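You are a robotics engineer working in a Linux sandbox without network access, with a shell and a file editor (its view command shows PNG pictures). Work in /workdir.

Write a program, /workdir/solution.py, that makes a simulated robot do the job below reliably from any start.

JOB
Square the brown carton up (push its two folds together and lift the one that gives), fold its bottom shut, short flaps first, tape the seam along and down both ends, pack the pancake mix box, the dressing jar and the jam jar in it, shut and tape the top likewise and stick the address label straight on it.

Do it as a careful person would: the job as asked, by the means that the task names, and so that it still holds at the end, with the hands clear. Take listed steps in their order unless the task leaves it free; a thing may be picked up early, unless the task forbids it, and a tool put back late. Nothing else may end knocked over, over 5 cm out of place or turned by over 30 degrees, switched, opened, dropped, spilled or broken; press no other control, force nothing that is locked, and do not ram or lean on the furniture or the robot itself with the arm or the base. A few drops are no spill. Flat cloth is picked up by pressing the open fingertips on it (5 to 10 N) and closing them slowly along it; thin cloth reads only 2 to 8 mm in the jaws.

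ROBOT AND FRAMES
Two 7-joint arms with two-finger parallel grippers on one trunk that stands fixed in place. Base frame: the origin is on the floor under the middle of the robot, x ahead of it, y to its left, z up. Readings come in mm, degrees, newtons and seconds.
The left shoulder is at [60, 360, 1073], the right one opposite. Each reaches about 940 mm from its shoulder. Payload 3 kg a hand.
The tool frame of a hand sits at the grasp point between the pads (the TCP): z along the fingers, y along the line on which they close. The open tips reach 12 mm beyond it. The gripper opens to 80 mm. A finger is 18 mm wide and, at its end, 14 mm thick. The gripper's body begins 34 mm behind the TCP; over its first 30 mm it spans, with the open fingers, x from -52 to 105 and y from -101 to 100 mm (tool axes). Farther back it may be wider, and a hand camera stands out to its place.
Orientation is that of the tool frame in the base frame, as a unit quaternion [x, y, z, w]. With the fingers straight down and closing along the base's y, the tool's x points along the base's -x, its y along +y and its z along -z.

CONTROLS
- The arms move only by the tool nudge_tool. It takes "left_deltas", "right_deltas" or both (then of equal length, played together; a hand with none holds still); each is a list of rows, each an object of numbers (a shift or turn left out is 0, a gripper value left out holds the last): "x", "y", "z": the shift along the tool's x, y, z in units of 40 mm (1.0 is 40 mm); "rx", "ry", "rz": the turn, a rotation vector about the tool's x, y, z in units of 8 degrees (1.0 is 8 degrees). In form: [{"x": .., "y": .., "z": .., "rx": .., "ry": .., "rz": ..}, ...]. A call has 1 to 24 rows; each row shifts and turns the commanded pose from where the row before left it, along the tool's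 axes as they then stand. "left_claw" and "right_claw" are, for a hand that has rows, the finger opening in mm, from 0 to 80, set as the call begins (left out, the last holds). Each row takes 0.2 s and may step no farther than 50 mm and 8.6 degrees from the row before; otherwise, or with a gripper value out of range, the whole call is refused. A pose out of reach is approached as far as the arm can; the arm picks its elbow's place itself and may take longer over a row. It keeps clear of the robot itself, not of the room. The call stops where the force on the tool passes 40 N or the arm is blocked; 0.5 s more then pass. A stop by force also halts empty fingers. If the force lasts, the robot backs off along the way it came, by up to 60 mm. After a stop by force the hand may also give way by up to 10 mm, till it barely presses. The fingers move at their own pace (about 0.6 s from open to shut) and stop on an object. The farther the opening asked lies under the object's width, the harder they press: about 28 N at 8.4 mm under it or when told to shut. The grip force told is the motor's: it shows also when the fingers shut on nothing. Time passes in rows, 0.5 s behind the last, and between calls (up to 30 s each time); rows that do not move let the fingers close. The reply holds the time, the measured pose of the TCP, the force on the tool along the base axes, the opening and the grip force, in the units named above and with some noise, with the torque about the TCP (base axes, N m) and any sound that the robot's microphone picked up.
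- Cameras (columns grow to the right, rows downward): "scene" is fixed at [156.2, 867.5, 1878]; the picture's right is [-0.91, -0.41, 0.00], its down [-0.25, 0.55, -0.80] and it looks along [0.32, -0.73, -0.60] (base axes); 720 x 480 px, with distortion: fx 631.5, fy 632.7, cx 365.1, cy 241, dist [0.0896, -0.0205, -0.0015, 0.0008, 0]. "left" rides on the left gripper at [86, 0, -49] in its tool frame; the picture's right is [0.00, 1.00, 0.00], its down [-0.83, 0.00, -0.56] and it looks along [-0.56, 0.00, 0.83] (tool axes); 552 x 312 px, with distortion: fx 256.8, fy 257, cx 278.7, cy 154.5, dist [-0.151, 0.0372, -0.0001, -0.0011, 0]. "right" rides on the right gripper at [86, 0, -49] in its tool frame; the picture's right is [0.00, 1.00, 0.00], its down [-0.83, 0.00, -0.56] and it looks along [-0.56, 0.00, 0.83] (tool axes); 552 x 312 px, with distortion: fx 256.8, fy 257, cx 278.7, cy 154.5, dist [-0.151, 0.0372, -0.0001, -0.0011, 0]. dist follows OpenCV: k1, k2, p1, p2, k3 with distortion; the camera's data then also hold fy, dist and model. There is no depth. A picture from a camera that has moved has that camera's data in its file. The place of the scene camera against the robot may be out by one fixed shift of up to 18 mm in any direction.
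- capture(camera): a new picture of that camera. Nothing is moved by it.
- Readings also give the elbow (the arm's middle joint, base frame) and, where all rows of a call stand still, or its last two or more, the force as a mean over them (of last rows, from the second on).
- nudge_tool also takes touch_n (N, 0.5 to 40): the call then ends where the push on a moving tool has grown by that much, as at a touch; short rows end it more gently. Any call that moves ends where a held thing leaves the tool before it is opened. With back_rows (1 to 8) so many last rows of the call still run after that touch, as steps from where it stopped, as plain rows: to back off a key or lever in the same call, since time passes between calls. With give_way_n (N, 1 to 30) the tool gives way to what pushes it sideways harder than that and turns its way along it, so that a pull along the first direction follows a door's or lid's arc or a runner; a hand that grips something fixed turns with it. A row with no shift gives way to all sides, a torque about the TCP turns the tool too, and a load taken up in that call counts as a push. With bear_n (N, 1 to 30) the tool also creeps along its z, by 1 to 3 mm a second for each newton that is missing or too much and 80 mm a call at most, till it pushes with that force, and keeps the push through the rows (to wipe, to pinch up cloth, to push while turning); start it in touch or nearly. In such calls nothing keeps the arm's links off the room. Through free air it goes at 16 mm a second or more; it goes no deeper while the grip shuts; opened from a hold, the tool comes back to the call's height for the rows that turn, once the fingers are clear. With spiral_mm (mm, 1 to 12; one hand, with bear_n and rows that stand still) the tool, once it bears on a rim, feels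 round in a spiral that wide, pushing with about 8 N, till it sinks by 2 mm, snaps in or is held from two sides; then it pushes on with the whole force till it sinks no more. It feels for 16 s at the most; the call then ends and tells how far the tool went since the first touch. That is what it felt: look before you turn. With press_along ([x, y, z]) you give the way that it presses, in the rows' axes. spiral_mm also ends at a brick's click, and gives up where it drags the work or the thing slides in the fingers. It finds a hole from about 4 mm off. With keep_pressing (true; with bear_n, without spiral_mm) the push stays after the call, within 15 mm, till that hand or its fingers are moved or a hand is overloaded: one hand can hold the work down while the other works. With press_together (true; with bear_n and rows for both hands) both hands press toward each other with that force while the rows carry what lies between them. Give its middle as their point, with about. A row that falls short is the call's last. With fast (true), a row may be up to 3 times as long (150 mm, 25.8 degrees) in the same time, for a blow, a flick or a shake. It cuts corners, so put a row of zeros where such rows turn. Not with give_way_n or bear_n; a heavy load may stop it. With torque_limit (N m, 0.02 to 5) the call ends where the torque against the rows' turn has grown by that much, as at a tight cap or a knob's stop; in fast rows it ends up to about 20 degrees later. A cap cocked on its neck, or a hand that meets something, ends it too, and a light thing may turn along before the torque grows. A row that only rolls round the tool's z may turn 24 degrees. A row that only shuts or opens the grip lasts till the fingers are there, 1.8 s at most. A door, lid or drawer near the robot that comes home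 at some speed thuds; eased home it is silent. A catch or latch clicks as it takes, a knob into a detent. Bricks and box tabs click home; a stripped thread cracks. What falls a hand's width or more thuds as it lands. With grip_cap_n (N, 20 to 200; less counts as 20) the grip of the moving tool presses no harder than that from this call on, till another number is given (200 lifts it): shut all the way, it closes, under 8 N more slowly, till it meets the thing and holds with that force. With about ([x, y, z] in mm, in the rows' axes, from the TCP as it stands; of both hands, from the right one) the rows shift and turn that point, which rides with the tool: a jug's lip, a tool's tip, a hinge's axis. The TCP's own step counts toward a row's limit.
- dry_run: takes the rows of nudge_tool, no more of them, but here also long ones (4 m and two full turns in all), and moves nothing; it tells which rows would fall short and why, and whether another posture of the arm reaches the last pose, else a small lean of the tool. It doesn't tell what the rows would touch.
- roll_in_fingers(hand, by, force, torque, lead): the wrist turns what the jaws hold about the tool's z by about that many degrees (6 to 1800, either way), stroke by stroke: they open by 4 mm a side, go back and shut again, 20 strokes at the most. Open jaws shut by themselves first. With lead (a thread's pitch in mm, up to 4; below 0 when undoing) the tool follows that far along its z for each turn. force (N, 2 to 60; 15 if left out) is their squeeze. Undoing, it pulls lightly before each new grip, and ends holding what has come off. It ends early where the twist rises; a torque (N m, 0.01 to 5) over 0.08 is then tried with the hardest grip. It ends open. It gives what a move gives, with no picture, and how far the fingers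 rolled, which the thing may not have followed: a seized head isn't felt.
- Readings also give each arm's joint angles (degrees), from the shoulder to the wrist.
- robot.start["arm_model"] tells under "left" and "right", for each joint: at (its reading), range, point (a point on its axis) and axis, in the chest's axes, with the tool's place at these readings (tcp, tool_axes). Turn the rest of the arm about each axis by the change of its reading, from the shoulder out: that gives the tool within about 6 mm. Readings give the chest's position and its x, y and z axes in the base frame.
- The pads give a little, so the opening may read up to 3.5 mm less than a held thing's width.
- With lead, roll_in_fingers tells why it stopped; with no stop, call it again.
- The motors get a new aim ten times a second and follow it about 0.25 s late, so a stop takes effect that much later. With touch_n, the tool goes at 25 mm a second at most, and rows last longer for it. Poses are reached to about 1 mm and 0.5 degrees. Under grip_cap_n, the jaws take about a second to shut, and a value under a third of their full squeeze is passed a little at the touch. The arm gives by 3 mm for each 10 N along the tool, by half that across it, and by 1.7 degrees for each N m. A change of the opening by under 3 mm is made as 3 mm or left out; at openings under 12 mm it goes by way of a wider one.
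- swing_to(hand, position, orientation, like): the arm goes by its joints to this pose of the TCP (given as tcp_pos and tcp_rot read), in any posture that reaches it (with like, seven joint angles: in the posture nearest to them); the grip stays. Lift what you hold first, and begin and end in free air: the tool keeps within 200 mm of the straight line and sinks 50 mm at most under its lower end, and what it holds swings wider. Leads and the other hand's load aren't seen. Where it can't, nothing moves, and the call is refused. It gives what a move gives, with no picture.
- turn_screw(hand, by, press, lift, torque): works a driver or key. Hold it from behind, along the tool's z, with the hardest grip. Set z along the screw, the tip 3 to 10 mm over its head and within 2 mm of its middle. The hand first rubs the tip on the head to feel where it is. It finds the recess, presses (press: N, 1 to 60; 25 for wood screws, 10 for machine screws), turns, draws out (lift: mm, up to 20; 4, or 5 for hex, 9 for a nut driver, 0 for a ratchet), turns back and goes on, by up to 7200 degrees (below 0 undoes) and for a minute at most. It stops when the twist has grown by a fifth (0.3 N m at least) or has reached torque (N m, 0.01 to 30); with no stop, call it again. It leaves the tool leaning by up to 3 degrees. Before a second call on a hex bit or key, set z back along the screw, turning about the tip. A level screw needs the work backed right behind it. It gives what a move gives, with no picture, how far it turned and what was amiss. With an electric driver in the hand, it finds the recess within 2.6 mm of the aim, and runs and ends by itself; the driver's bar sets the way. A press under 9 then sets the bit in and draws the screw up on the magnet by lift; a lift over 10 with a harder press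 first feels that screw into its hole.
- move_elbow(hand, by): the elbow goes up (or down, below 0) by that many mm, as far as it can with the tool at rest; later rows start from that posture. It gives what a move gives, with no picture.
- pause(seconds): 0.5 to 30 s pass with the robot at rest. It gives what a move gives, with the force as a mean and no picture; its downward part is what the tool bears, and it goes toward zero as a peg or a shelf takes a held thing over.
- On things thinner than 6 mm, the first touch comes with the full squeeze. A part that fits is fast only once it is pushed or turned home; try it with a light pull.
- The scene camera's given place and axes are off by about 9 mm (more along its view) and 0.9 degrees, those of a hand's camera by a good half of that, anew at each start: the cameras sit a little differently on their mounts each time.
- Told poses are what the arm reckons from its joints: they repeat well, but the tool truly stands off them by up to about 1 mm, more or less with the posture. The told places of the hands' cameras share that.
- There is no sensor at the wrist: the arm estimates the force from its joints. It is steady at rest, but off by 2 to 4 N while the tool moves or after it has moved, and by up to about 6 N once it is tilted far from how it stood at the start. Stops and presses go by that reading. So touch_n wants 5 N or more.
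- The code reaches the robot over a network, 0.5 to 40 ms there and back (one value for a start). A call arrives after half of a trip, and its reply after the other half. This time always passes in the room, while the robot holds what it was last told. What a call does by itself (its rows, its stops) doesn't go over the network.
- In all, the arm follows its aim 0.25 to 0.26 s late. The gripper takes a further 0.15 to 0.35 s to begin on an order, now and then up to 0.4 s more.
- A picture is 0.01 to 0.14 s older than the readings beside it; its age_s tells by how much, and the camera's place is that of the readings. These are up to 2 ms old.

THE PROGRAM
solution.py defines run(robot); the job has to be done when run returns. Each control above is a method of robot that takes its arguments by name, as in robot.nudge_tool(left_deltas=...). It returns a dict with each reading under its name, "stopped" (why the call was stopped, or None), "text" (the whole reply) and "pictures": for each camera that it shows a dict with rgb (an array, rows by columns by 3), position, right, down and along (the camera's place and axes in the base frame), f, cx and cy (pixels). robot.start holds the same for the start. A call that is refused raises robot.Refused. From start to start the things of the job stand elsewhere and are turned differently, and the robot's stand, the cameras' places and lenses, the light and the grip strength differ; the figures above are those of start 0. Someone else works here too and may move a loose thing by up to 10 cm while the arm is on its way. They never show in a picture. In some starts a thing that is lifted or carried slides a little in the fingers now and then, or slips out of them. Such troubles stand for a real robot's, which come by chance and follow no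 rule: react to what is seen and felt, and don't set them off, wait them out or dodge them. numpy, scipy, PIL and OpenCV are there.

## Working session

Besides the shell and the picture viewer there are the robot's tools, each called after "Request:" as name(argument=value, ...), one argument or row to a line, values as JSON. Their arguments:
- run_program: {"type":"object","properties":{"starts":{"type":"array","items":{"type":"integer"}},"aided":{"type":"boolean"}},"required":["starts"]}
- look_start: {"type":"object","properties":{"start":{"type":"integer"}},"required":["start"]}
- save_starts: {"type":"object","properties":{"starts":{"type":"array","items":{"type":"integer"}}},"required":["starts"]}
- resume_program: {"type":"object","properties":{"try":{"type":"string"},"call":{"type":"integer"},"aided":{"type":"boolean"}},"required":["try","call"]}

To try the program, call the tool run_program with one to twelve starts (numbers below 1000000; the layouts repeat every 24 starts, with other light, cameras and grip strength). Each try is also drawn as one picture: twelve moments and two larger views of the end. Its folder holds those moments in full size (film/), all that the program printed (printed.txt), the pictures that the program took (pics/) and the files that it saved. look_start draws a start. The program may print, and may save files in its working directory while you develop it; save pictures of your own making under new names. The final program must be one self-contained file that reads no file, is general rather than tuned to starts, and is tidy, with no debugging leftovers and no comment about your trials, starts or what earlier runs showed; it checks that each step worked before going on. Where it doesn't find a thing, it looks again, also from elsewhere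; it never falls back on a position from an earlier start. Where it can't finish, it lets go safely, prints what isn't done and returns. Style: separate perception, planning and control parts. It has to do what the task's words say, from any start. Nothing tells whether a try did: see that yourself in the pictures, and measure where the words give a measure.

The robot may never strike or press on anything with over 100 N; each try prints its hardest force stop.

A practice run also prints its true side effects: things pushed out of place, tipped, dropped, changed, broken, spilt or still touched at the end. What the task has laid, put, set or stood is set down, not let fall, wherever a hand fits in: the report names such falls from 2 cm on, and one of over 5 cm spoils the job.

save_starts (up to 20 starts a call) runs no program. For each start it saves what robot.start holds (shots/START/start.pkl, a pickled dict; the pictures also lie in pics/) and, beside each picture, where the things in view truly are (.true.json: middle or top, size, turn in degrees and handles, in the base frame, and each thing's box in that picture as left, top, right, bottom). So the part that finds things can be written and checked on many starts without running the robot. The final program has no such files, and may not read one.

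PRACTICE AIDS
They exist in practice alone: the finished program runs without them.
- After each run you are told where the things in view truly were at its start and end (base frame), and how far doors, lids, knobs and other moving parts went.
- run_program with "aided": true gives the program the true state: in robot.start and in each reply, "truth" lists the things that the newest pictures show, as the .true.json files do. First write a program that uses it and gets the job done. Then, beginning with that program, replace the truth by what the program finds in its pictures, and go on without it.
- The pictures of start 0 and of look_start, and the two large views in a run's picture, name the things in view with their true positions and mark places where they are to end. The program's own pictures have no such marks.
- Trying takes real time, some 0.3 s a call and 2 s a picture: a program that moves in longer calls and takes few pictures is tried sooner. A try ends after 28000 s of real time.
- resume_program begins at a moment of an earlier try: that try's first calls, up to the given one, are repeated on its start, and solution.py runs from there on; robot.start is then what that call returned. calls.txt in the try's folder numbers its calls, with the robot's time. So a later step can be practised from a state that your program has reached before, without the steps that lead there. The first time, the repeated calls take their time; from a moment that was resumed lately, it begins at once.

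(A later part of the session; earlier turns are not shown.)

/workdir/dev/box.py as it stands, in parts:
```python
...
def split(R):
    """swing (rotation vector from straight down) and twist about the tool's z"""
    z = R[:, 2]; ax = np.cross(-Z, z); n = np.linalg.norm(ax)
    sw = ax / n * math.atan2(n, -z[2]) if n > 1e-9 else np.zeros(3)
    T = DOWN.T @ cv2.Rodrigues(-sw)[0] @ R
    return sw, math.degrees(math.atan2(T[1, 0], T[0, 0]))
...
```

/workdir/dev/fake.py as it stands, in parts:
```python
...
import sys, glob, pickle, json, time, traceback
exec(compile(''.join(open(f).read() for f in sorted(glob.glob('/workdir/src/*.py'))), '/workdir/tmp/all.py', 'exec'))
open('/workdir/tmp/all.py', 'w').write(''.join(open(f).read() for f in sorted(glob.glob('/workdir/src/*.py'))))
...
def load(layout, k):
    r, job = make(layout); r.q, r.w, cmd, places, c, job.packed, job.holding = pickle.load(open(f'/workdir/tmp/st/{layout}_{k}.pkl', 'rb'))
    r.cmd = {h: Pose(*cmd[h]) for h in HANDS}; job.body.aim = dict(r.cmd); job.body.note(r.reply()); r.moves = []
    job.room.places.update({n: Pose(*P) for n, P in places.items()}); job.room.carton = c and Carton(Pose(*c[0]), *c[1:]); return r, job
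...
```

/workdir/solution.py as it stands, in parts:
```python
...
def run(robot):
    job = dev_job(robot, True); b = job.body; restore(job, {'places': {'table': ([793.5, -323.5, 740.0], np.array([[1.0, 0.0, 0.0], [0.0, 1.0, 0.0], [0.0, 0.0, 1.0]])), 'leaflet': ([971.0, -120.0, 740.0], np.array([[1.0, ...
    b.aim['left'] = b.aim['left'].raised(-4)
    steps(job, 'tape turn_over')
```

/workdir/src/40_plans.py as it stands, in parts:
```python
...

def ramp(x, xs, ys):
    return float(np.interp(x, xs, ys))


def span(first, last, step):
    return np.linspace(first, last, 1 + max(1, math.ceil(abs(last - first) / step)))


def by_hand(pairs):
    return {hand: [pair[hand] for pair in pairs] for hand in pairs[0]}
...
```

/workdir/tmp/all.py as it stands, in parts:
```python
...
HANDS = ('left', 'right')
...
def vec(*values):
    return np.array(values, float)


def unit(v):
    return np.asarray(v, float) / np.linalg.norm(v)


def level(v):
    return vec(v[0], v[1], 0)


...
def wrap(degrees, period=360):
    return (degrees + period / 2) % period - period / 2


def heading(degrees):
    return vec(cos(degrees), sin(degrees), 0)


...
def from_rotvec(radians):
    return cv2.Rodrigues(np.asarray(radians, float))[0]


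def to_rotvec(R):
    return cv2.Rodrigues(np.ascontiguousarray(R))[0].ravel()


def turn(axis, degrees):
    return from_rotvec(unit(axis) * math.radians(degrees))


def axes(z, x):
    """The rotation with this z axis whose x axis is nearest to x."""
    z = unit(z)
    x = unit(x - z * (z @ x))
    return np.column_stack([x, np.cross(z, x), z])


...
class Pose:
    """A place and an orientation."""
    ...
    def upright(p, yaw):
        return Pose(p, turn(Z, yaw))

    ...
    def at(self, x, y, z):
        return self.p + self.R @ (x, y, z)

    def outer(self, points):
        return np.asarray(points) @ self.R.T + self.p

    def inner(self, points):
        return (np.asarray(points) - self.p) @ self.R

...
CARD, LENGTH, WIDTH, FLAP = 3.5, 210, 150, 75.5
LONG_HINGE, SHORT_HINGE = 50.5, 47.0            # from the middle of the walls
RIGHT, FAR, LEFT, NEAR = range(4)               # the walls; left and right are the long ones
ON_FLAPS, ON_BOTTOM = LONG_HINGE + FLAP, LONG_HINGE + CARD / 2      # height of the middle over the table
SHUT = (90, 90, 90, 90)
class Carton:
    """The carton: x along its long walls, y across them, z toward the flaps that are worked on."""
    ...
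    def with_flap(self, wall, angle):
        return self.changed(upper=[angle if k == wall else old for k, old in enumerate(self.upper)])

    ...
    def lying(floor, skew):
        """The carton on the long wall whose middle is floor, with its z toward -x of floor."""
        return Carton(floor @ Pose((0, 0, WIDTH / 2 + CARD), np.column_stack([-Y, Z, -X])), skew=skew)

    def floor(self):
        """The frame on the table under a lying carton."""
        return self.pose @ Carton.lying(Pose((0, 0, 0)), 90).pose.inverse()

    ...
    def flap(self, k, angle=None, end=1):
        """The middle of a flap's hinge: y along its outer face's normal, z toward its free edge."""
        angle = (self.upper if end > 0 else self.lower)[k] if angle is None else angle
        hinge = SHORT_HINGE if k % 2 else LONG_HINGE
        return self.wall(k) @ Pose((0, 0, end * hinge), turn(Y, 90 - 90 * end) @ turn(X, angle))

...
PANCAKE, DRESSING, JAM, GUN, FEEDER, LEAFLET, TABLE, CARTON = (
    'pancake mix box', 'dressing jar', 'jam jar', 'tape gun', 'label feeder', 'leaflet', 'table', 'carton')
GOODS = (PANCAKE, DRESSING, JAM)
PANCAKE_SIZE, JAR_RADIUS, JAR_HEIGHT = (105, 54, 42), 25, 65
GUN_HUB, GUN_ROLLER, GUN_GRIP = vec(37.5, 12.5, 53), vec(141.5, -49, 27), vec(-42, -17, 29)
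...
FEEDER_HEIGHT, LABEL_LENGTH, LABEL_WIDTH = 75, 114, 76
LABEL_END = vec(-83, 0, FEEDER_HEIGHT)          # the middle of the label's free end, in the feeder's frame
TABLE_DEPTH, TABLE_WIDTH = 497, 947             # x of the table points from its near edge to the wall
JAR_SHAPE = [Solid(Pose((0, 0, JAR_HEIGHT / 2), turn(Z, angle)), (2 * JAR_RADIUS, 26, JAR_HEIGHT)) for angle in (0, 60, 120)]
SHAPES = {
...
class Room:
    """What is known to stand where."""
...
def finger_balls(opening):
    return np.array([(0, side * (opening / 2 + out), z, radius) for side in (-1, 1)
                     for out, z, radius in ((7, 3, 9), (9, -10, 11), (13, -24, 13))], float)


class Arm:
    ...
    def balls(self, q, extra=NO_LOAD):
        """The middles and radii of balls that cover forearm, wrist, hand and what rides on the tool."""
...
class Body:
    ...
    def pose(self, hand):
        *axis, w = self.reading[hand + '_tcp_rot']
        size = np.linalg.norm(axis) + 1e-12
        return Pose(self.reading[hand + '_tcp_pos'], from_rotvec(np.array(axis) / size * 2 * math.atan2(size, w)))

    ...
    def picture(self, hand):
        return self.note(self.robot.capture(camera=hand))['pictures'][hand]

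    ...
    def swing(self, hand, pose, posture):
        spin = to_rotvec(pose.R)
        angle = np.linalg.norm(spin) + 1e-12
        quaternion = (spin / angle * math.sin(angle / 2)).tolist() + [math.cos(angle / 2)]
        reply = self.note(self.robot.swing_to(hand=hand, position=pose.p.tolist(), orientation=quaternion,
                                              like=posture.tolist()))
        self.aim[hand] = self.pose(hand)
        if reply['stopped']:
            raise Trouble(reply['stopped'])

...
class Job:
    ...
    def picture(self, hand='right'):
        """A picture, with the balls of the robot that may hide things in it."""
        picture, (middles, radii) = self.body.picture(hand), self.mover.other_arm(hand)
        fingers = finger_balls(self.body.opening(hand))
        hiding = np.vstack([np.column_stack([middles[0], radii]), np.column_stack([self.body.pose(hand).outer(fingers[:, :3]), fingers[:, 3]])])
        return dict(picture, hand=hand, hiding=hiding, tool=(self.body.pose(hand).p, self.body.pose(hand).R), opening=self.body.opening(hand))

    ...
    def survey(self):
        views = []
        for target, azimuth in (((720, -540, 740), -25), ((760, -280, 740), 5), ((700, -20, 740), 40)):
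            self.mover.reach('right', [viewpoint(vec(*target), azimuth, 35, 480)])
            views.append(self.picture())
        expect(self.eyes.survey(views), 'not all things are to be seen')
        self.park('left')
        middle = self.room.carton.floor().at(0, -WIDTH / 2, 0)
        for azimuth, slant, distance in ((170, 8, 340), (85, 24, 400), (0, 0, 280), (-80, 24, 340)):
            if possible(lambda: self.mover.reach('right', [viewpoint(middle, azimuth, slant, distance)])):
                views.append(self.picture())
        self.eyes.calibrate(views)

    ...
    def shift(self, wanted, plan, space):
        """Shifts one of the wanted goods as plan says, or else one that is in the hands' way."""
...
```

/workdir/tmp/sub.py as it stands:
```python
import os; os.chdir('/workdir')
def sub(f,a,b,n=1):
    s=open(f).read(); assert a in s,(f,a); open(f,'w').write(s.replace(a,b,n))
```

View /workdir/tmp/m.png

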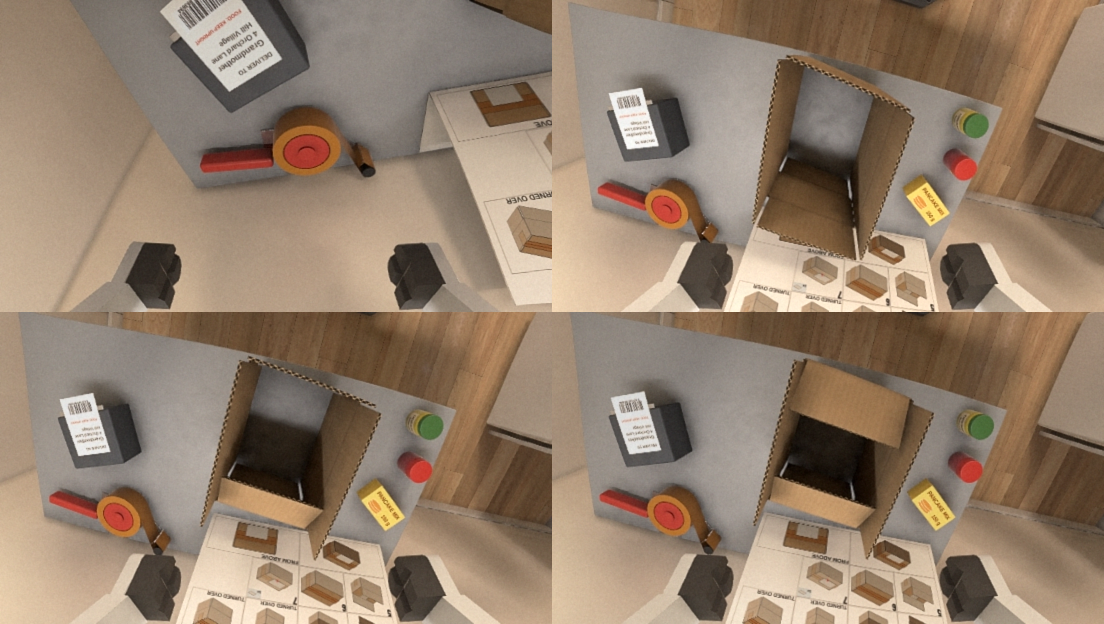

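```bash
cd /workdir
cat > src/20_pictures.py <<'E'
# =============================================================================================
# Perception: pictures, and outlines that are fitted to them
# =============================================================================================

GREY, BROWN, YELLOW, GREEN, RED, ORANGE, WHITE, DARK, CREAM, ANY = range(10)
COLOURS = {             # hue, saturation, and brightness against the table's: limits for none, full, full, none
    GREY: (None, (-1, 0, 0.09, 0.16), (0.4, 0.6, 1.25, 1.5)),
    BROWN: ((14, 23, 42, 50), (0.22, 0.33, 0.72, 0.85), (0.1, 0.25, 8, 9)),
    YELLOW: ((37, 43, 60, 68), (0.3, 0.45, 1, 2), (0.6, 0.9, 8, 9)),
    GREEN: ((70, 90, 150, 170), (0.08, 0.18, 1, 2), (0.1, 0.25, 8, 9)),
    RED: ((-25, -14, 10, 18), (0.3, 0.45, 1, 2), (0.3, 0.6, 8, 9)),
    ORANGE: ((14, 21, 38, 45), (0.5, 0.62, 1, 2), (0.5, 0.8, 8, 9)),
    WHITE: (None, (-1, 0, 0.1, 0.2), (1.05, 1.25, 8, 9)),
    DARK: (None, (-1, 0, 0.3, 0.5), (-1, 0, 0.6, 0.8)),
    CREAM: (None, (0, 0.04, 0.25, 0.35), (0.8, 1.05, 8, 9)),
    ANY: (None, None, None),
}


def shifted(pose, change, about=None):
    """A pose shifted along x and y and turned about the upright through a point."""
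    about, spin = pose.p if about is None else about, turn(Z, change[2])
    return Pose(about + spin @ (pose.p - about) + level(change), spin @ pose.R)


class Outline:
    """Points on the edges of faces, each with the edge's direction, the way into the face and the face's colour."""

    def __init__(self, points, along, inward, colours):
        self.points, self.along, self.inward, self.colours = points, along, inward, colours

    @staticmethod
    def join(outlines):
        return Outline(*(np.concatenate(parts) for parts in zip(*(vars(outline).values() for outline in outlines))))

    @staticmethod
    def lines(corners, colour, spacing=9, normal=Z):
        """Edges from corner to corner, anticlockwise round a face."""
        edges = []
        for a, b in zip(np.array(corners[:-1], float), np.array(corners[1:], float)):
            count = max(2, round(np.linalg.norm(b - a) / spacing))
            along = np.tile(unit(b - a), (count, 1))
            edges.append(Outline(a + np.outer((np.arange(count) + 0.5) / count, b - a), along, np.cross(normal, along), np.full(count, colour)))
        return Outline.join(edges)

    @staticmethod
    def rectangle(x, y, z, colour, spacing=9):
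        return Outline.lines([(x[i], y[j], z) for i, j in ((0, 0), (1, 0), (1, 1), (0, 1), (0, 0))], colour, spacing)

    @staticmethod
    def circle(middle, radius, colour, count=28):
        outward = np.array([heading(360 * k / count) for k in range(count)])
        return Outline(middle + radius * outward, np.cross(Z, outward), -outward, np.full(count, colour))

    def placed(self, pose):
        return Outline(pose.outer(self.points), self.along @ pose.R.T, self.inward @ pose.R.T, self.colours)

    def part(self, chosen):
        return Outline(*(values[chosen] for values in vars(self).values()))


class View:
    """A picture of a hand's camera, with its colours measured against the table's grey."""

    def __init__(self, picture, mount, table_points):
        left, _, right = np.linalg.svd(np.column_stack([picture[axis] for axis in ('right', 'down', 'along')]))
        self.told = Pose(picture['position'], left @ right)
        self.camera = self.told @ mount
        self.focus, self.middle = vec(picture['f'], picture['fy']), vec(picture['cx'], picture['cy'])
        self.lens = picture['dist']
        self.rgb = cv2.GaussianBlur(picture['rgb'].astype(np.float32), (0, 0), 0.7)
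        self.clear = self.mask(picture['hiding'])
        self.rgb /= self.table_colour(table_points)
        hue, saturation, brightness = cv2.split(cv2.cvtColor(self.rgb, cv2.COLOR_RGB2HSV))
        self.shares = np.ones((len(COLOURS), *hue.shape), np.float32) * self.clear
        for colour, limits in COLOURS.items():
            for values, limit in zip((wrap(hue), saturation, brightness), limits):
                self.shares[colour] *= np.interp(values, limit, (0, 1, 1, 0)) if limit else 1

    def project(self, points, camera=None):
        local = (camera or self.camera).inner(points)
        flat = np.clip(local[..., :2] / np.maximum(local[..., 2:], 1), -3, 3)
        x, y, (k1, k2, p1, p2, k3) = flat[..., 0], flat[..., 1], self.lens
        r = x * x + y * y
        radial = 1 + r * (k1 + r * (k2 + r * k3))
        bent = np.stack([x * radial + 2 * p1 * x * y + p2 * (r + 2 * x * x), y * radial + p1 * (r + 2 * y * y) + 2 * p2 * x * y], -1)
        return bent * self.focus + self.middle

    def scale(self, points):
        """Pixels to the mm."""
        return self.focus[0] / np.maximum((points - self.camera.p) @ self.camera.z, 40)

    def mask(self, balls):
        """1 where the picture is not hidden by these balls."""
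        clear = np.zeros(self.rgb.shape[:2], np.float32)
        clear[3:-3, 3:-3] = 1
        for ball in balls[self.camera.inner(balls[:, :3])[:, 2] > balls[:, 3]]:
            rim = Pose(ball[:3], axes(ball[:3] - self.camera.p, self.camera.y)).outer(Outline.circle(0 * Z, ball[3] + 2, ANY).points)
            cv2.fillPoly(clear, [self.project(rim).astype(np.int32)], 0)
        return clear

    def pixel(self, uv):
        return (np.clip(uv[..., 1] + 0.5, 0, self.rgb.shape[0] - 1).astype(int),
                np.clip(uv[..., 0] + 0.5, 0, self.rgb.shape[1] - 1).astype(int))

    def share(self, colour, uv):
        return self.shares[(colour, *self.pixel(uv))]

    def table_colour(self, points):
        """The table is the coolest of the light surfaces at these points."""
        pixels = self.pixel(self.project(points))
        colours = self.rgb[pixels][self.clear[pixels] > 0] + 1
        if len(colours) < 30:
            colours = self.rgb[self.clear > 0][::50] + 1
        colours = colours[colours[:, 1] > 0.6 * np.percentile(colours[:, 1], 75)]
        coolness = colours[:, 2] / colours[:, 0]
        return np.median(colours[coolness >= np.percentile(coolness, 95) - 0.06], axis=0)

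    def shows(self, points, solids):
        """Which points are in the picture and not behind a solid."""
        shown = self.share(ANY, self.project(points)) > 0
        for solid in solids:
            start = solid.pose.inner(points)
            sight = solid.pose.inner(self.camera.p) - start + 1e-9
            cuts = np.array([(side * (solid.half - 0.6) - start) / sight for side in (-1, 1)])
            enters, leaves = cuts.min(axis=0).max(axis=1), cuts.max(axis=0).min(axis=1)
            shown &= (enters > leaves) | (leaves < 0) | (enters > 1)
        return shown

    def trace(self, points, along, inward):
        """Where edge points lie in the picture, and the ways out of their faces there."""
        uv = self.project(points)
        direction = self.project(points + along) - uv
        normal = direction[..., ::-1] * (1, -1) / (np.linalg.norm(direction, axis=-1, keepdims=True) + 1e-9)
        return uv, normal * np.where((normal * (self.project(points + inward) - uv)).sum(axis=-1, keepdims=True) > 0, -1, 1)

    def evidence(self, points, along, inward, colours, slack):
        """How much each edge point has its colour within and another one without, slack mm from it."""
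        uv, normal = self.trace(points, along, inward)
        across = normal * np.maximum(1.6, slack * self.scale(points))[..., None]
        within, without = self.rgb[self.pixel(uv - across)], self.rgb[self.pixel(uv + across)]
        contrast = np.abs(within - without).sum(axis=-1) / (within + without + 0.2).sum(axis=-1)
        return self.share(colours, uv - across) * self.share(ANY, uv + across) * np.tanh(contrast / 0.1)

    def edges(self, outline, reach):
        """For each edge point the clearest edge within reach pixels: its place, its normal and how clear it is."""
        uv, normal = self.trace(outline.points, outline.along, outline.inward)
        offsets = np.arange(-reach - 3, reach + 3.1, 0.5)
        line = uv[:, None] + normal[:, None] * offsets[:, None]
        profile = sum(cv2.remap(self.rgb, (line + normal[:, None, ::-1] * (aside, -aside)).astype(np.float32), None, cv2.INTER_LINEAR)
                      for aside in (-1.5, 0, 1.5))
        slope = np.linalg.norm(profile[:, 2:] - profile[:, :-2], axis=-1) / 3
        before, peak, after = slope[:, 4:-6], slope[:, 5:-5], slope[:, 6:-4]
        clearness = np.tanh(peak / 0.08) * (peak >= np.maximum(before, after)) * self.share(outline.colours[:, None], line[:, 2:-10])
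        best = (np.arange(len(uv)), (clearness * (1 - 0.4 * (offsets[6:-6] / reach) ** 2)).argmax(axis=1))
        finer = (after - before)[best] / (4 * (2 * peak - before - after)[best] + 1e-9)
        return uv + normal * (offsets[6:-6][best[1]] + np.clip(finer, -0.25, 0.25))[:, None], normal, clearness[best]


def search(outline, about, views, shifts, turns, step):
    """The change (x, y, turn about a point) with which an outline suits the views best; step is that of the shifts."""
    changes = np.array([(*shift[:2], angle) for shift in shifts for angle in turns], float)
    steps = vec(step, step, turns[1] - turns[0] if len(turns) > 1 else 0)
    around = np.unique(np.array(list(itertools.product((-1, 0, 1), repeat=3))) * (steps > 0), axis=0)
    local = np.stack([outline.points - about, outline.along, outline.inward])

    def suits(changes):
        spins = np.array([turn(Z, angle).T for angle in changes[:, 2]])
        points, along, inward = local[:, None] @ spins
        points = points + about + (changes * (1, 1, 0))[:, None]
        return sum(view.evidence(points, along, inward, outline.colours, 0.8 * steps[0]).sum(axis=1) for view in views)
    while True:
        scores = np.concatenate([suits(changes[first:first + 2000]) for first in range(0, len(changes), 2000)])
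        changes = changes[np.argsort(-scores)[:24]]
        if steps[0] <= 2.5:
            return changes[0]
        steps /= 2
        changes = np.unique((changes[:, None] + around * steps).reshape(-1, 3), axis=0)


def adjust(model, spreads, views, shown, reaches=(4, 3, 2, 2)):
    """Fits the changes of a model to the edges in the views, and tells for each view which edge points agree.

    model(changes) gives the outline and the cameras; shown tells which of its points each view shows."""
    changes, spreads = np.zeros(len(spreads)), np.array(spreads, float)
    used = [k for k in range(len(views)) if shown[k].any()]
    for reach in reaches if used else ():
        outline, cameras = model(changes)
        for view, camera in zip(views, cameras):
            view.camera = camera
        found = [views[k].edges(outline.part(shown[k]), reach) for k in used]
        places, normals, clearness = (np.concatenate(parts) for parts in zip(*found))

        def misses(changes):
            outline, cameras = model(changes)
            return ((np.vstack([views[k].project(outline.points[shown[k]], cameras[k]) for k in used]) - places) * normals).sum(axis=1)
        miss = misses(changes)
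        slopes = np.column_stack([misses(changes + 0.1 * one) - miss for one in np.eye(len(changes))]) / 0.1
        step = np.zeros(len(changes))
        for width in (reach, reach / 2, reach / 3, reach / 3):
            weights = clearness / (1 + ((miss + slopes @ step) / width) ** 2) ** 2
            step = -np.linalg.solve(slopes.T * weights @ slopes + np.diag(4 / spreads ** 2),
                                    slopes.T * weights @ miss + 4 * changes / spreads ** 2)
        changes = changes + step
    agreeing = np.zeros(np.shape(shown), bool)
    if used:
        agreeing[np.array(shown)] = (clearness > 0.3) & (np.abs(miss + slopes @ step) < 1.5)
    return changes, agreeing


E
cat > src/25_eyes.py <<'E'
# =============================================================================================
# Perception: the things
# =============================================================================================

def jar_look(colour):
    return Outline.circle(JAR_HEIGHT * Z, JAR_RADIUS, colour), JAR_HEIGHT * Z, colour, 0


LABEL_OUTLINE = Outline.rectangle((-LABEL_LENGTH / 2, LABEL_LENGTH / 2), (-LABEL_WIDTH / 2, LABEL_WIDTH / 2), 0, WHITE)
LABEL_MIDDLE = LABEL_END + X * LABEL_LENGTH / 2
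LOOKS = {               # each thing's outline, a point on it with its colour, and how far it may be turned on the table
    PANCAKE: (Outline.rectangle(*((-size / 2, size / 2) for size in PANCAKE_SIZE[:2]), PANCAKE_SIZE[2], YELLOW),
              PANCAKE_SIZE[2] * Z, YELLOW, 90),
    DRESSING: jar_look(GREEN),
    JAM: jar_look(RED),
    GUN: (Outline.join([Outline.circle(GUN_HUB, 37, RED), Outline.circle(GUN_HUB, 53, ORANGE),
                        Outline.lines([(-30, -6, 45), (-153, -6, 45), (-153, -28, 45), (-30, -28, 45)], RED, 7)]),
          GUN_HUB, RED, 180),
    FEEDER: (LABEL_OUTLINE.placed(Pose(LABEL_MIDDLE)), LABEL_MIDDLE, WHITE, 75),
    LEAFLET: (Outline.lines([(10, 210, 190), (-68, 210, 2), (-68, -210, 2), (10, -210, 190)], CREAM, 20, vec(-0.92, 0, 0.38)),
              vec(-30, 0, 90), ANY, 20),
    TABLE: (Outline.rectangle((-TABLE_DEPTH / 2, TABLE_DEPTH / 2), (-TABLE_WIDTH / 2, TABLE_WIDTH / 2), 0, GREY, 45), 0 * Z, ANY, 60),
}


@functools.lru_cache()
def plate_outline(wall, flap):
    """Both faces of a wall, or of a flap without its hinge."""
    half, height = (WIDTH / 2, SHORT_HINGE) if wall % 2 else (LENGTH / 2, LONG_HINGE)
    corners = ([(2 - half, 0), (2 - half, FLAP), (half - 2, FLAP), (half - 2, 0)] if flap
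               else [(-half, -height), (-half, height), (half, height), (half, -height), (-half, -height)])
    return Outline.join([Outline.lines([(x, face * CARD / 2, z) for x, z in corners], BROWN, 12, Y) for face in (-1, 1)])


def flap_outline(carton, wall, angle=None, end=1):
    return plate_outline(wall, True).placed(carton.flap(wall, angle, end))


def carton_outline(carton):
    """The walls and the upper flaps, and the lower ones too while it lies."""
    return Outline.join([plate_outline(k, False).placed(carton.wall(k)) for k in range(4)]
                        + [flap_outline(carton, k, end=end) for k in range(4) for end in ((1,) if carton.stands() else (1, -1))])


def grid(reach_x, reach_y, step):
    return np.array([(x, y, 0) for x in np.arange(-(reach_x // step), reach_x // step + 1) * step
                     for y in np.arange(-(reach_y // step), reach_y // step + 1) * step], float)


class Eyes:
    """Keeps the room up to date from the pictures of the hands' cameras."""

    def __init__(self, room):
        self.room = room
        self.mounts = dict.fromkeys(HANDS, Pose((0, 0, 0)))

    def view(self, picture):
        table = self.room.places.get(TABLE, BEFORE_ROBOT)
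        return View(picture, self.mounts[picture['hand']], table.outer(grid(TABLE_DEPTH / 2 - 10, TABLE_WIDTH / 2 - 10, 12)))

    def outline(self, name, thing):
        return carton_outline(thing) if name == CARTON else LOOKS[name][0].placed(thing)

    def shown(self, name, thing, view):
        """Which points of a thing's outline a view should show clearly."""
        outline = self.outline(name, thing)
        solids = self.room.solids(name, TABLE) + (thing.solids() if name == CARTON else [])
        shown = view.shows(outline.points, solids)
        if name in (DRESSING, JAM):
            shown &= (outline.inward * (outline.points - view.camera.p)).sum(axis=1) < 15
        return shown

    @staticmethod
    def convincing(shown, agreeing, least=0.45):
        return agreeing.sum() >= max(9, least * np.sum(shown))

    def spots(self, views, colour, height, step):
        """The points over the table at which some view shows a colour."""
        points = self.room.places[TABLE].outer(grid(TABLE_DEPTH / 2, TABLE_WIDTH / 2, step)) * (1, 1, 0) + height * Z
        return points[np.max([view.share(colour, view.project(points)) for view in views], axis=0) > 0.5]

    def seek(self, name, views, guess, reach=2000, step=8):
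        """Looks for a thing within reach of a guessed place.  Returns its place, or None."""
        outline, anchor, colour, freedom = LOOKS[name]
        about = guess.outer(anchor)
        shifts = grid(reach, reach, step) if colour == ANY else self.spots(views, colour, about[2], step) - about
        shifts = shifts[np.linalg.norm(shifts, axis=1) <= reach]
        if not len(shifts):
            return None
        turns = span(-freedom, freedom, math.degrees(1.4 * step / np.linalg.norm(outline.points - anchor, axis=1).max())) if freedom else [0]
        place = shifted(guess, search(outline.placed(guess), about, views, shifts, turns, step), about)
        shown, cameras = [self.shown(name, place, view) for view in views], [view.camera for view in views]
        change, agreeing = adjust(lambda change: (outline.placed(shifted(place, change)), cameras), (9, 9, 5 if freedom else 0.01), views, shown)
        self.report(name, shifted(place, change), views, shown, agreeing)
        return shifted(place, change) if self.convincing(shown, agreeing, 0.25 if len(views) > 1 else 0.45) else None

    def report(self, *_):
        pass

    def survey(self, pictures):
        """Finds what it can of the table and the things on it.  Returns whether that is all of them."""
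        places, table = self.room.places, self.seek(TABLE, [self.view(picture) for picture in pictures], BEFORE_ROBOT, 330, 36)
        if table is None:
            return False
        places[TABLE] = table
        views = [self.view(picture) for picture in pictures]
        found = {LEAFLET: self.seek(LEAFLET, views, table @ Pose((TABLE_DEPTH / 2 - 70, TABLE_WIDTH / 4, 0)), 130, 16)}
        found.update({name: self.seek(name, views, table) for name in (FEEDER, GUN, *GOODS)})
        places.update({name: place for name, place in found.items() if place})
        self.room.carton = self.seek_flat(views, Carton.lying(table, 2), 60)
        return all(found.values()) and self.room.carton is not None

    def seek_flat(self, views, guess, freedom):
        """Looks for the flat carton all over the table."""
        about = guess.floor().at(0, -WIDTH / 2, 2 * CARD)
        shifts = self.spots(views, BROWN, about[2], 20) - about
        if not len(shifts):
            return None
        rim = Outline.rectangle((-ON_FLAPS, ON_FLAPS), (-LENGTH / 2 - WIDTH, LENGTH / 2), 2 * CARD, BROWN, 25).placed(guess.floor())
        change = search(rim, about, views, shifts, span(-freedom, freedom, 6), 20)
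        return self.fit_carton(guess.changed(pose=shifted(guess.pose, change, about)), views)

    def calibrate(self, pictures):
        """Finds how the right camera truly sits on its mount, so that all things agree in all pictures."""
        views, room = [self.view(picture) for picture in pictures], self.room
        things, mount = {**room.places, CARTON: room.carton}, self.mounts['right']

        def changed(changes):
            moved = {name: thing.changed(pose=shifted(thing.pose, change)) if name == CARTON else shifted(thing, change)
                     for (name, thing), change in zip(things.items(), changes[6:].reshape(-1, 3))}
            return moved, mount @ Pose(changes[:3], from_rotvec(np.radians(changes[3:6])))

        def model(changes):
            moved, mount = changed(changes)
            return Outline.join([self.outline(*item) for item in moved.items()]), [view.told @ mount for view in views]
        shown = [np.concatenate([self.shown(name, thing, view) for name, thing in things.items()]) for view in views]
        spreads = [5] * 3 + [0.6] * 3 + [value for name in things for value in (9, 9, 0.01 if name in (DRESSING, JAM) else 3)]
        changes, agreeing = adjust(model, spreads, views, shown, (12, 10, 8, 6, 4, 3, 2, 2))
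        moved, self.mounts['right'] = changed(changes)
        self.report('all', model(changes)[0], views, shown, agreeing)
        room.carton = moved.pop(CARTON)
        room.places.update(moved)

    def locate(self, name, picture, reach=170):
        place = self.seek(name, [self.view(picture)], self.room.places[name], reach, 6)
        if place:
            self.room.places[name] = place
        return place is not None

    def fit_carton(self, carton, views):
        """The carton near a guess that suits the views best, or None."""
        flaps = 8 if carton.stands() and carton.upper != SHUT else 0.01
        skew = 5 if carton.skew > 10 and SHUT not in (carton.upper, carton.lower) else 0.01
        cameras = [view.camera for view in views]

        def changed(changes):
            return Carton(shifted(carton.pose, changes), carton.upper + changes[3:7], carton.lower, carton.skew + changes[7])
        shown = [self.shown(CARTON, carton, view) for view in views]
        changes, agreeing = adjust(lambda changes: (carton_outline(changed(changes)), cameras), (9, 9, 4, *[flaps] * 4, skew), views, shown)
        self.report(CARTON, changed(changes), views, shown, agreeing)
        return changed(changes * ([1] * 3 + [flaps > 1] * 4 + [skew > 1])) if self.convincing(shown, agreeing, 0.25) else None

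    def suits(self, outline, solids, view):
        """How well a view bears out those points of an outline that it should show."""
        outline = outline.part(view.shows(outline.points, solids))
        return (view.evidence(outline.points, outline.along, outline.inward, outline.colours, 2) - 0.25).sum()

    def inspect(self, picture):
        """Finds the carton near where, and about as, it is expected."""
        carton, view, others = self.room.carton, self.view(picture), self.room.solids(CARTON, TABLE)
        if carton.skew < 10:
            found = self.seek_flat([view], carton, 30)
        else:
            for reach, step in ((110, 10), (10, 5)):
                outline = carton_outline(carton).part(self.shown(CARTON, carton, view)).part(slice(None, None, 2))
                change = search(outline, carton.pose.p, [view], grid(reach, reach, step), span(-reach / 5, reach / 5, step / 2.5), step)
                carton = carton.changed(pose=shifted(carton.pose, change))
                for wall in (LEFT, RIGHT, FAR, NEAR) if carton.stands() else ():
                    def score(angle):
                        changed = carton.with_flap(wall, angle)
                        return self.suits(flap_outline(changed, wall), changed.solids() + others, view) - abs(angle - self.room.carton.upper[wall]) / 12
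                    carton = carton.with_flap(wall, max([carton.upper[wall], *range(-81, 91, 3)], key=score))
            found = self.fit_carton(carton, [view])
        self.room.carton = found or self.room.carton
        return found is not None


E
python3 - <<'E'
exec(open('/workdir/tmp/sub.py').read())
sub('src/15_things.py','''    def floor(self):''','''    def stands(self):
        return self.pose.z[2] > 0.5

    def floor(self):''')
sub('src/15_things.py','''JAR_SHAPE =''','''BEFORE_ROBOT = Pose((780, -260, 740))           # where the table is looked for, at the height of its top
JAR_SHAPE =''')
sub('src/40_plans.py','''def ramp(x, xs, ys):
    return float(np.interp(x, xs, ys))


def span(first, last, step):
    return np.linspace(first, last, 1 + max(1, math.ceil(abs(last - first) / step)))


''','')
sub('src/10_geometry.py','''def heading(degrees):''','''def ramp(x, xs, ys):
    return float(np.interp(x, xs, ys))


def span(first, last, step):
    return np.linspace(first, last, 1 + max(1, math.ceil(abs(last - first) / step)))


def heading(degrees):''')
E
cat > dev/see.py <<'E'
"""offline perception tests on saved looks"""
import sys, glob, pickle, time
exec(compile(''.join(open(f).read() for f in sorted(glob.glob('/workdir/src/*.py'))), '/workdir/tmp/all.py', 'exec'))
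open('/workdir/tmp/all.py', 'w').write(''.join(open(f).read() for f in sorted(glob.glob('/workdir/src/*.py'))))
np.set_printoptions(precision=1, suppress=True, linewidth=200)
def look(f):
    d = pickle.load(open(f, 'rb'))
    for v in d['views']:
        v['rgb'] = cv2.imdecode(v['png'], 1); v.setdefault('hand', 'right')
        if 'hiding' not in v:
            T = Pose(*d['tool']); b = finger_balls(d['opening']); v['hiding'] = np.column_stack([T.outer(b[:, :3]), b[:, 3]])
    return d
def state(s):
    r = Room(); r.places.update({n: Pose(*P) for n, P in s['places'].items()}); c = s['carton']
    r.carton = c and Carton(Pose(*c['pose']), c['upper'], c['lower'], c['skew']); return r
class Spy(Eyes):
    log = []; ims = []
    def report(s, name, thing, views, shown, agreeing):
        s.log.append('%s %d/%d' % (name[:4], agreeing.sum(), np.sum(shown))); s.last = name, thing, views, shown, agreeing
    def draw(s, Z=2, only=None):
        name, thing, views, shown, agreeing = s.last; out = []
        o = thing if isinstance(thing, Outline) else s.outline(name, thing)
        for k, v in enumerate(views):
            im = cv2.resize(np.clip(v.rgb * 135 * (0.6 + 0.4 * v.clear[..., None]), 0, 255).astype(np.uint8)[:, :, ::-1], None, fx=Z, fy=Z, interpolation=cv2.INTER_CUBIC)
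            for p, a in zip(v.project(o.points[shown[k]]), agreeing[k][shown[k]]):
                cv2.circle(im, tuple(np.round(((p + .5) * Z - .5) * 16).astype(int)), 16, (0, 255, 0) if a else (255, 0, 0), -1, cv2.LINE_AA, 4)
            out.append(im)
        return out
def mont(ims, cols, f='/workdir/tmp/m.png'):
    ims = ims + [ims[0] * 0] * (-len(ims) % cols); cv2.imwrite(f, np.vstack([np.hstack(ims[i:i + cols]) for i in range(0, len(ims), cols)]))
def err(a, b, name=''):
    if isinstance(a, Carton):
        e = a.pose.p[:2] - b.pose.p[:2]; y = math.degrees(to_rotvec(a.pose.R @ b.pose.R.T)[2])
        return '(%.1f %.1f %.1f)' % (*e, y) + (' flaps %s skew %.1f' % (np.array(a.upper) - b.upper, a.skew) if a.skew > 10 else '')
    return '(%.1f %.1f %.1f)' % (*(a.p - b.p)[:2], 0 if 'jar' in name else wrap(a.yaw - b.yaw, 180 if name == PANCAKE else 360))
def calibrated(run, verbose=True):
    d = next(d for d in map(look, sorted(glob.glob(run + '/look*.pkl'))[:3]) if d['kind'] == 'calibrate'); true = state(d['after']); e = Spy(Room()); e.log = []
    t = time.time(); ok = e.survey(d['views'][:3]); t1 = time.time()
    show = lambda: print('  ', *['%s%s' % (n[:4], err(P, true.places[n], n)) for n, P in e.room.places.items()], e.room.carton and err(e.room.carton, true.carton))
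    if verbose: print(run[-11:], ok, *e.log); show()
    if ok: e.calibrate(d['views'])
    if verbose: show(); m = e.mounts['right']; print('   mount', m.p, np.round(np.degrees(to_rotvec(m.R)), 2).tolist(), e.log[-1], 'cpu %.1f %.1f' % (t1 - t, time.time() - t1))
    return e
E
cat > tmp/t.py <<'E'
exec(open('/workdir/dev/see.py').read())
for L in (10,21,19): e=calibrated('/workdir/runs/065_start%d'%L)
mont(e.draw(1.5)[:4],2)
E
OMP_NUM_THREADS=1 python3 tmp/t.py
```

```text
065_start10 True tabl 65/127 leaf 90/103 labe 62/82 tape 168/186 panc 70/72 dres 25/30 jam  24/30 cart 702/827Traceback (most recent call last):
  File "/workdir/tmp/t.py", line 2, in <module>
    for L in (10,21,19): e=calibrated('/workdir/runs/065_start%d'%L)
                           ~~~~~~~~~~^^^^^^^^^^^^^^^^^^^^^^^^^^^^^^^
  File "<string>", line 40, in calibrated
  File "<string>", line 39, in <lambda>
KeyError: 'tape gun'
```

```bash
cd /workdir && python3 - <<'E'
exec(open('/workdir/tmp/sub.py').read())
sub('dev/see.py','''true = state(d['after']); e = Spy''','''true = true_state(d); e = Spy''')
sub('dev/see.py','''def calibrated(''','''def true_state(d):
    r = state(d['after']); T = d['truth']
    for n in (*GOODS, GUN, FEEDER, LEAFLET):
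        t = T.get({GUN: 'red tape gun'}.get(n, n))
        if t: r.places[n] = Pose.upright((*t['centre'][:2], 740), t['yaw'] + 90 * (n in (FEEDER, LEAFLET)))
    r.places[TABLE] = r.places[LEAFLET] @ Pose((-177.5, -203.5, 0)); return r
def calibrated(''')
E
OMP_NUM_THREADS=1 python3 tmp/t.py
```

```text
065_start10 True tabl 65/127 leaf 90/103 labe 62/82 tape 168/186 panc 70/72 dres 25/30 jam  24/30 cart 702/827
   tabl(-0.7 -26.4 -3.3) leaf(-0.8 -2.5 -0.1) labe(0.1 1.7 -0.2) tape(-4.3 -0.1 -3.2) panc(1.8 -2.0 -1.2) dres(-2.6 -4.8 0.0) jam (-1.6 -4.4 0.0) (1.9 0.7 -0.8)
   tabl(-1.2 -24.7 -3.0) leaf(1.7 -1.7 -0.2) labe(0.8 0.8 0.2) tape(0.5 -1.9 -3.1) panc(1.1 -1.6 -0.6) dres(-0.0 -3.8 0.0) jam (-2.2 -2.9 0.0) (1.2 -1.1 -0.5)
   mount [-1.  -0.6 -3.3] [-0.15, 0.06, -0.34] all 2090/2612 cpu 12.3 1.7
065_start21 True tabl 57/129 leaf 86/105 labe 75/84 tape 169/202 panc 60/72 dres 25/30 jam  24/30 cart 562/775
   tabl(10.1 -33.6 0.7) leaf(-7.7 7.5 -0.1) labe(-1.4 12.5 -0.1) tape(-7.6 11.1 -1.9) panc(-9.7 0.9 0.8) dres(-15.0 -2.7 0.0) jam (-11.9 1.9 0.0) (-5.4 5.7 0.8)
   tabl(11.9 -37.6 0.0) leaf(-0.3 -0.8 -0.2) labe(-1.5 0.5 -0.5) tape(-0.8 -0.9 -1.8) panc(-1.8 -2.0 0.6) dres(-6.1 -3.6 0.0) jam (-3.0 -2.9 0.0) (-1.4 -1.1 -0.2)
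   mount [-6.5 -0.7 -4.9] [-0.44, -0.21, 0.16] all 2370/2890 cpu 11.2 1.7
065_start19 True tabl 62/128 leaf 73/101 labe 66/84 tape 153/181 panc 38/72 dres 19/33 jam  19/31 cart 476/820
   tabl(-11.1 3.5 0.5) leaf(-6.3 1.8 0.0) labe(-4.3 2.4 0.9) tape(-3.8 2.8 -4.2) panc(-11.0 0.7 0.4) dres(-7.9 5.0 0.0) jam (-8.8 -1.8 0.0) (-6.4 0.4 -0.0)
   tabl(-2.9 -14.1 -0.0) leaf(0.3 -3.0 -0.1) labe(-1.7 -1.2 -0.2) tape(-0.7 -2.2 -2.8) panc(-1.0 -2.7 0.3) dres(-2.7 -3.3 0.0) jam (-1.4 -4.2 0.0) (-1.0 -2.4 0.1)
   mount [-1.3 -0.6  9.4] [-0.64, -0.5, -0.13] all 2162/2658 cpu 10.0 1.4
```

View /workdir/tmp/m.png

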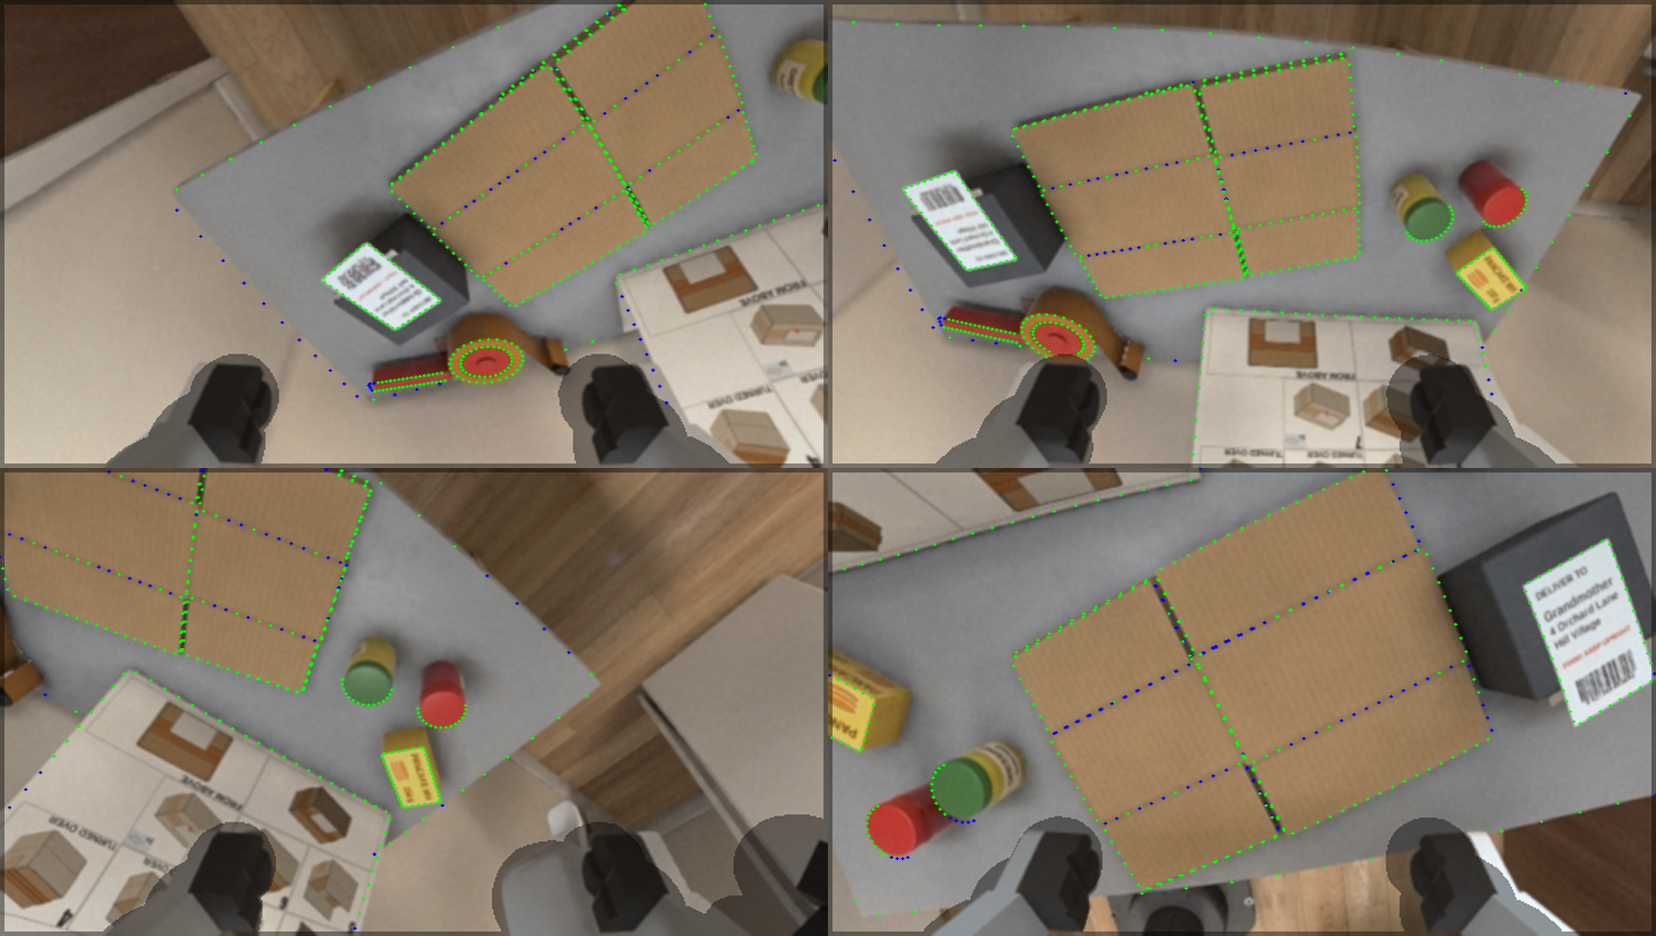

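```bash
cd /workdir && cat > tmp/t.py <<'E'
exec(open('/workdir/dev/see.py').read())
def orth(v,P,xr,yr,z,s=3):
    xs,ys=np.meshgrid(np.arange(*xr,1/s),np.arange(yr[1],yr[0],-1/s)); uv=v.project(P.outer(np.stack([xs,ys,xs*0+z],-1))).astype(np.float32)
    im=np.clip(cv2.remap(v.rgb,uv,None,cv2.INTER_CUBIC)*135,0,255).astype(np.uint8)[:,:,::-1].copy()
    for x in range(-160,161,20): cv2.line(im,(int((x-xr[0])*s),0),(int((x-xr[0])*s),8 if x else 999),(255,0,0),1)
    for y in range(-80,81,20): cv2.line(im,(0,int((yr[1]-y)*s)),(8 if y else 9999,int((yr[1]-y)*s)),(255,0,0),1)
    return im
ims=[]
e=calibrated('/workdir/runs/065_start19',False); d=look('/workdir/runs/067_start19/look001.pkl'); v=e.view(d['views'][0])
G=Pose.upright((946,-577,740),84); ims.append(orth(v,G,(-170,170),(-80,80),45,2.4))
d=look('/workdir/runs/065_start19/look002.pkl'); ims.append(orth(e.view(d['views'][4]),G,(-170,170),(-80,80),53,2.4))
e=Spy(Room())
for f in sorted(glob.glob('/workdir/runs/06[01]*/look*.pkl')):
    d=look(f)
    if d['name']==GUN:
        e.room=state(d['after']); v=e.view(d['views'][0]); G=e.room.places[GUN]; c=G.inner(v.camera.p); print(f[-22:],c)
        if c[2]<215 and len(ims)<4: ims.append(orth(v,G,(-170,170),(-80,80),45,2.4))
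mont(ims,2)
E
OMP_NUM_THREADS=1 python3 tmp/t.py
```

```text
60_start11/look002.pkl [104.6 262.  356.4]
60_start11/look003.pkl [105.1 264.7 356.4]
61_start11/look001.pkl [105.6 265.9 356.5]
61_start11/look002.pkl [105.5 265.9 356.5]
61_start11/look003.pkl [104.4 104.1 136.2]
61_start11/look004.pkl [ 37.  132.  303.9]
61_start11/look005.pkl [ 37.4 129.3 303.9]
61_start11/look006.pkl [-128.8  -18.2  166.1]
61_start11/look007.pkl [ 39.8 130.5 301.9]
61_start11/look008.pkl [ 37.8 128.4 302. ]
61_start11/look009.pkl [104.2 102.2 132.7]
61_start11/look010.pkl [103.2 265.5 353.7]
```

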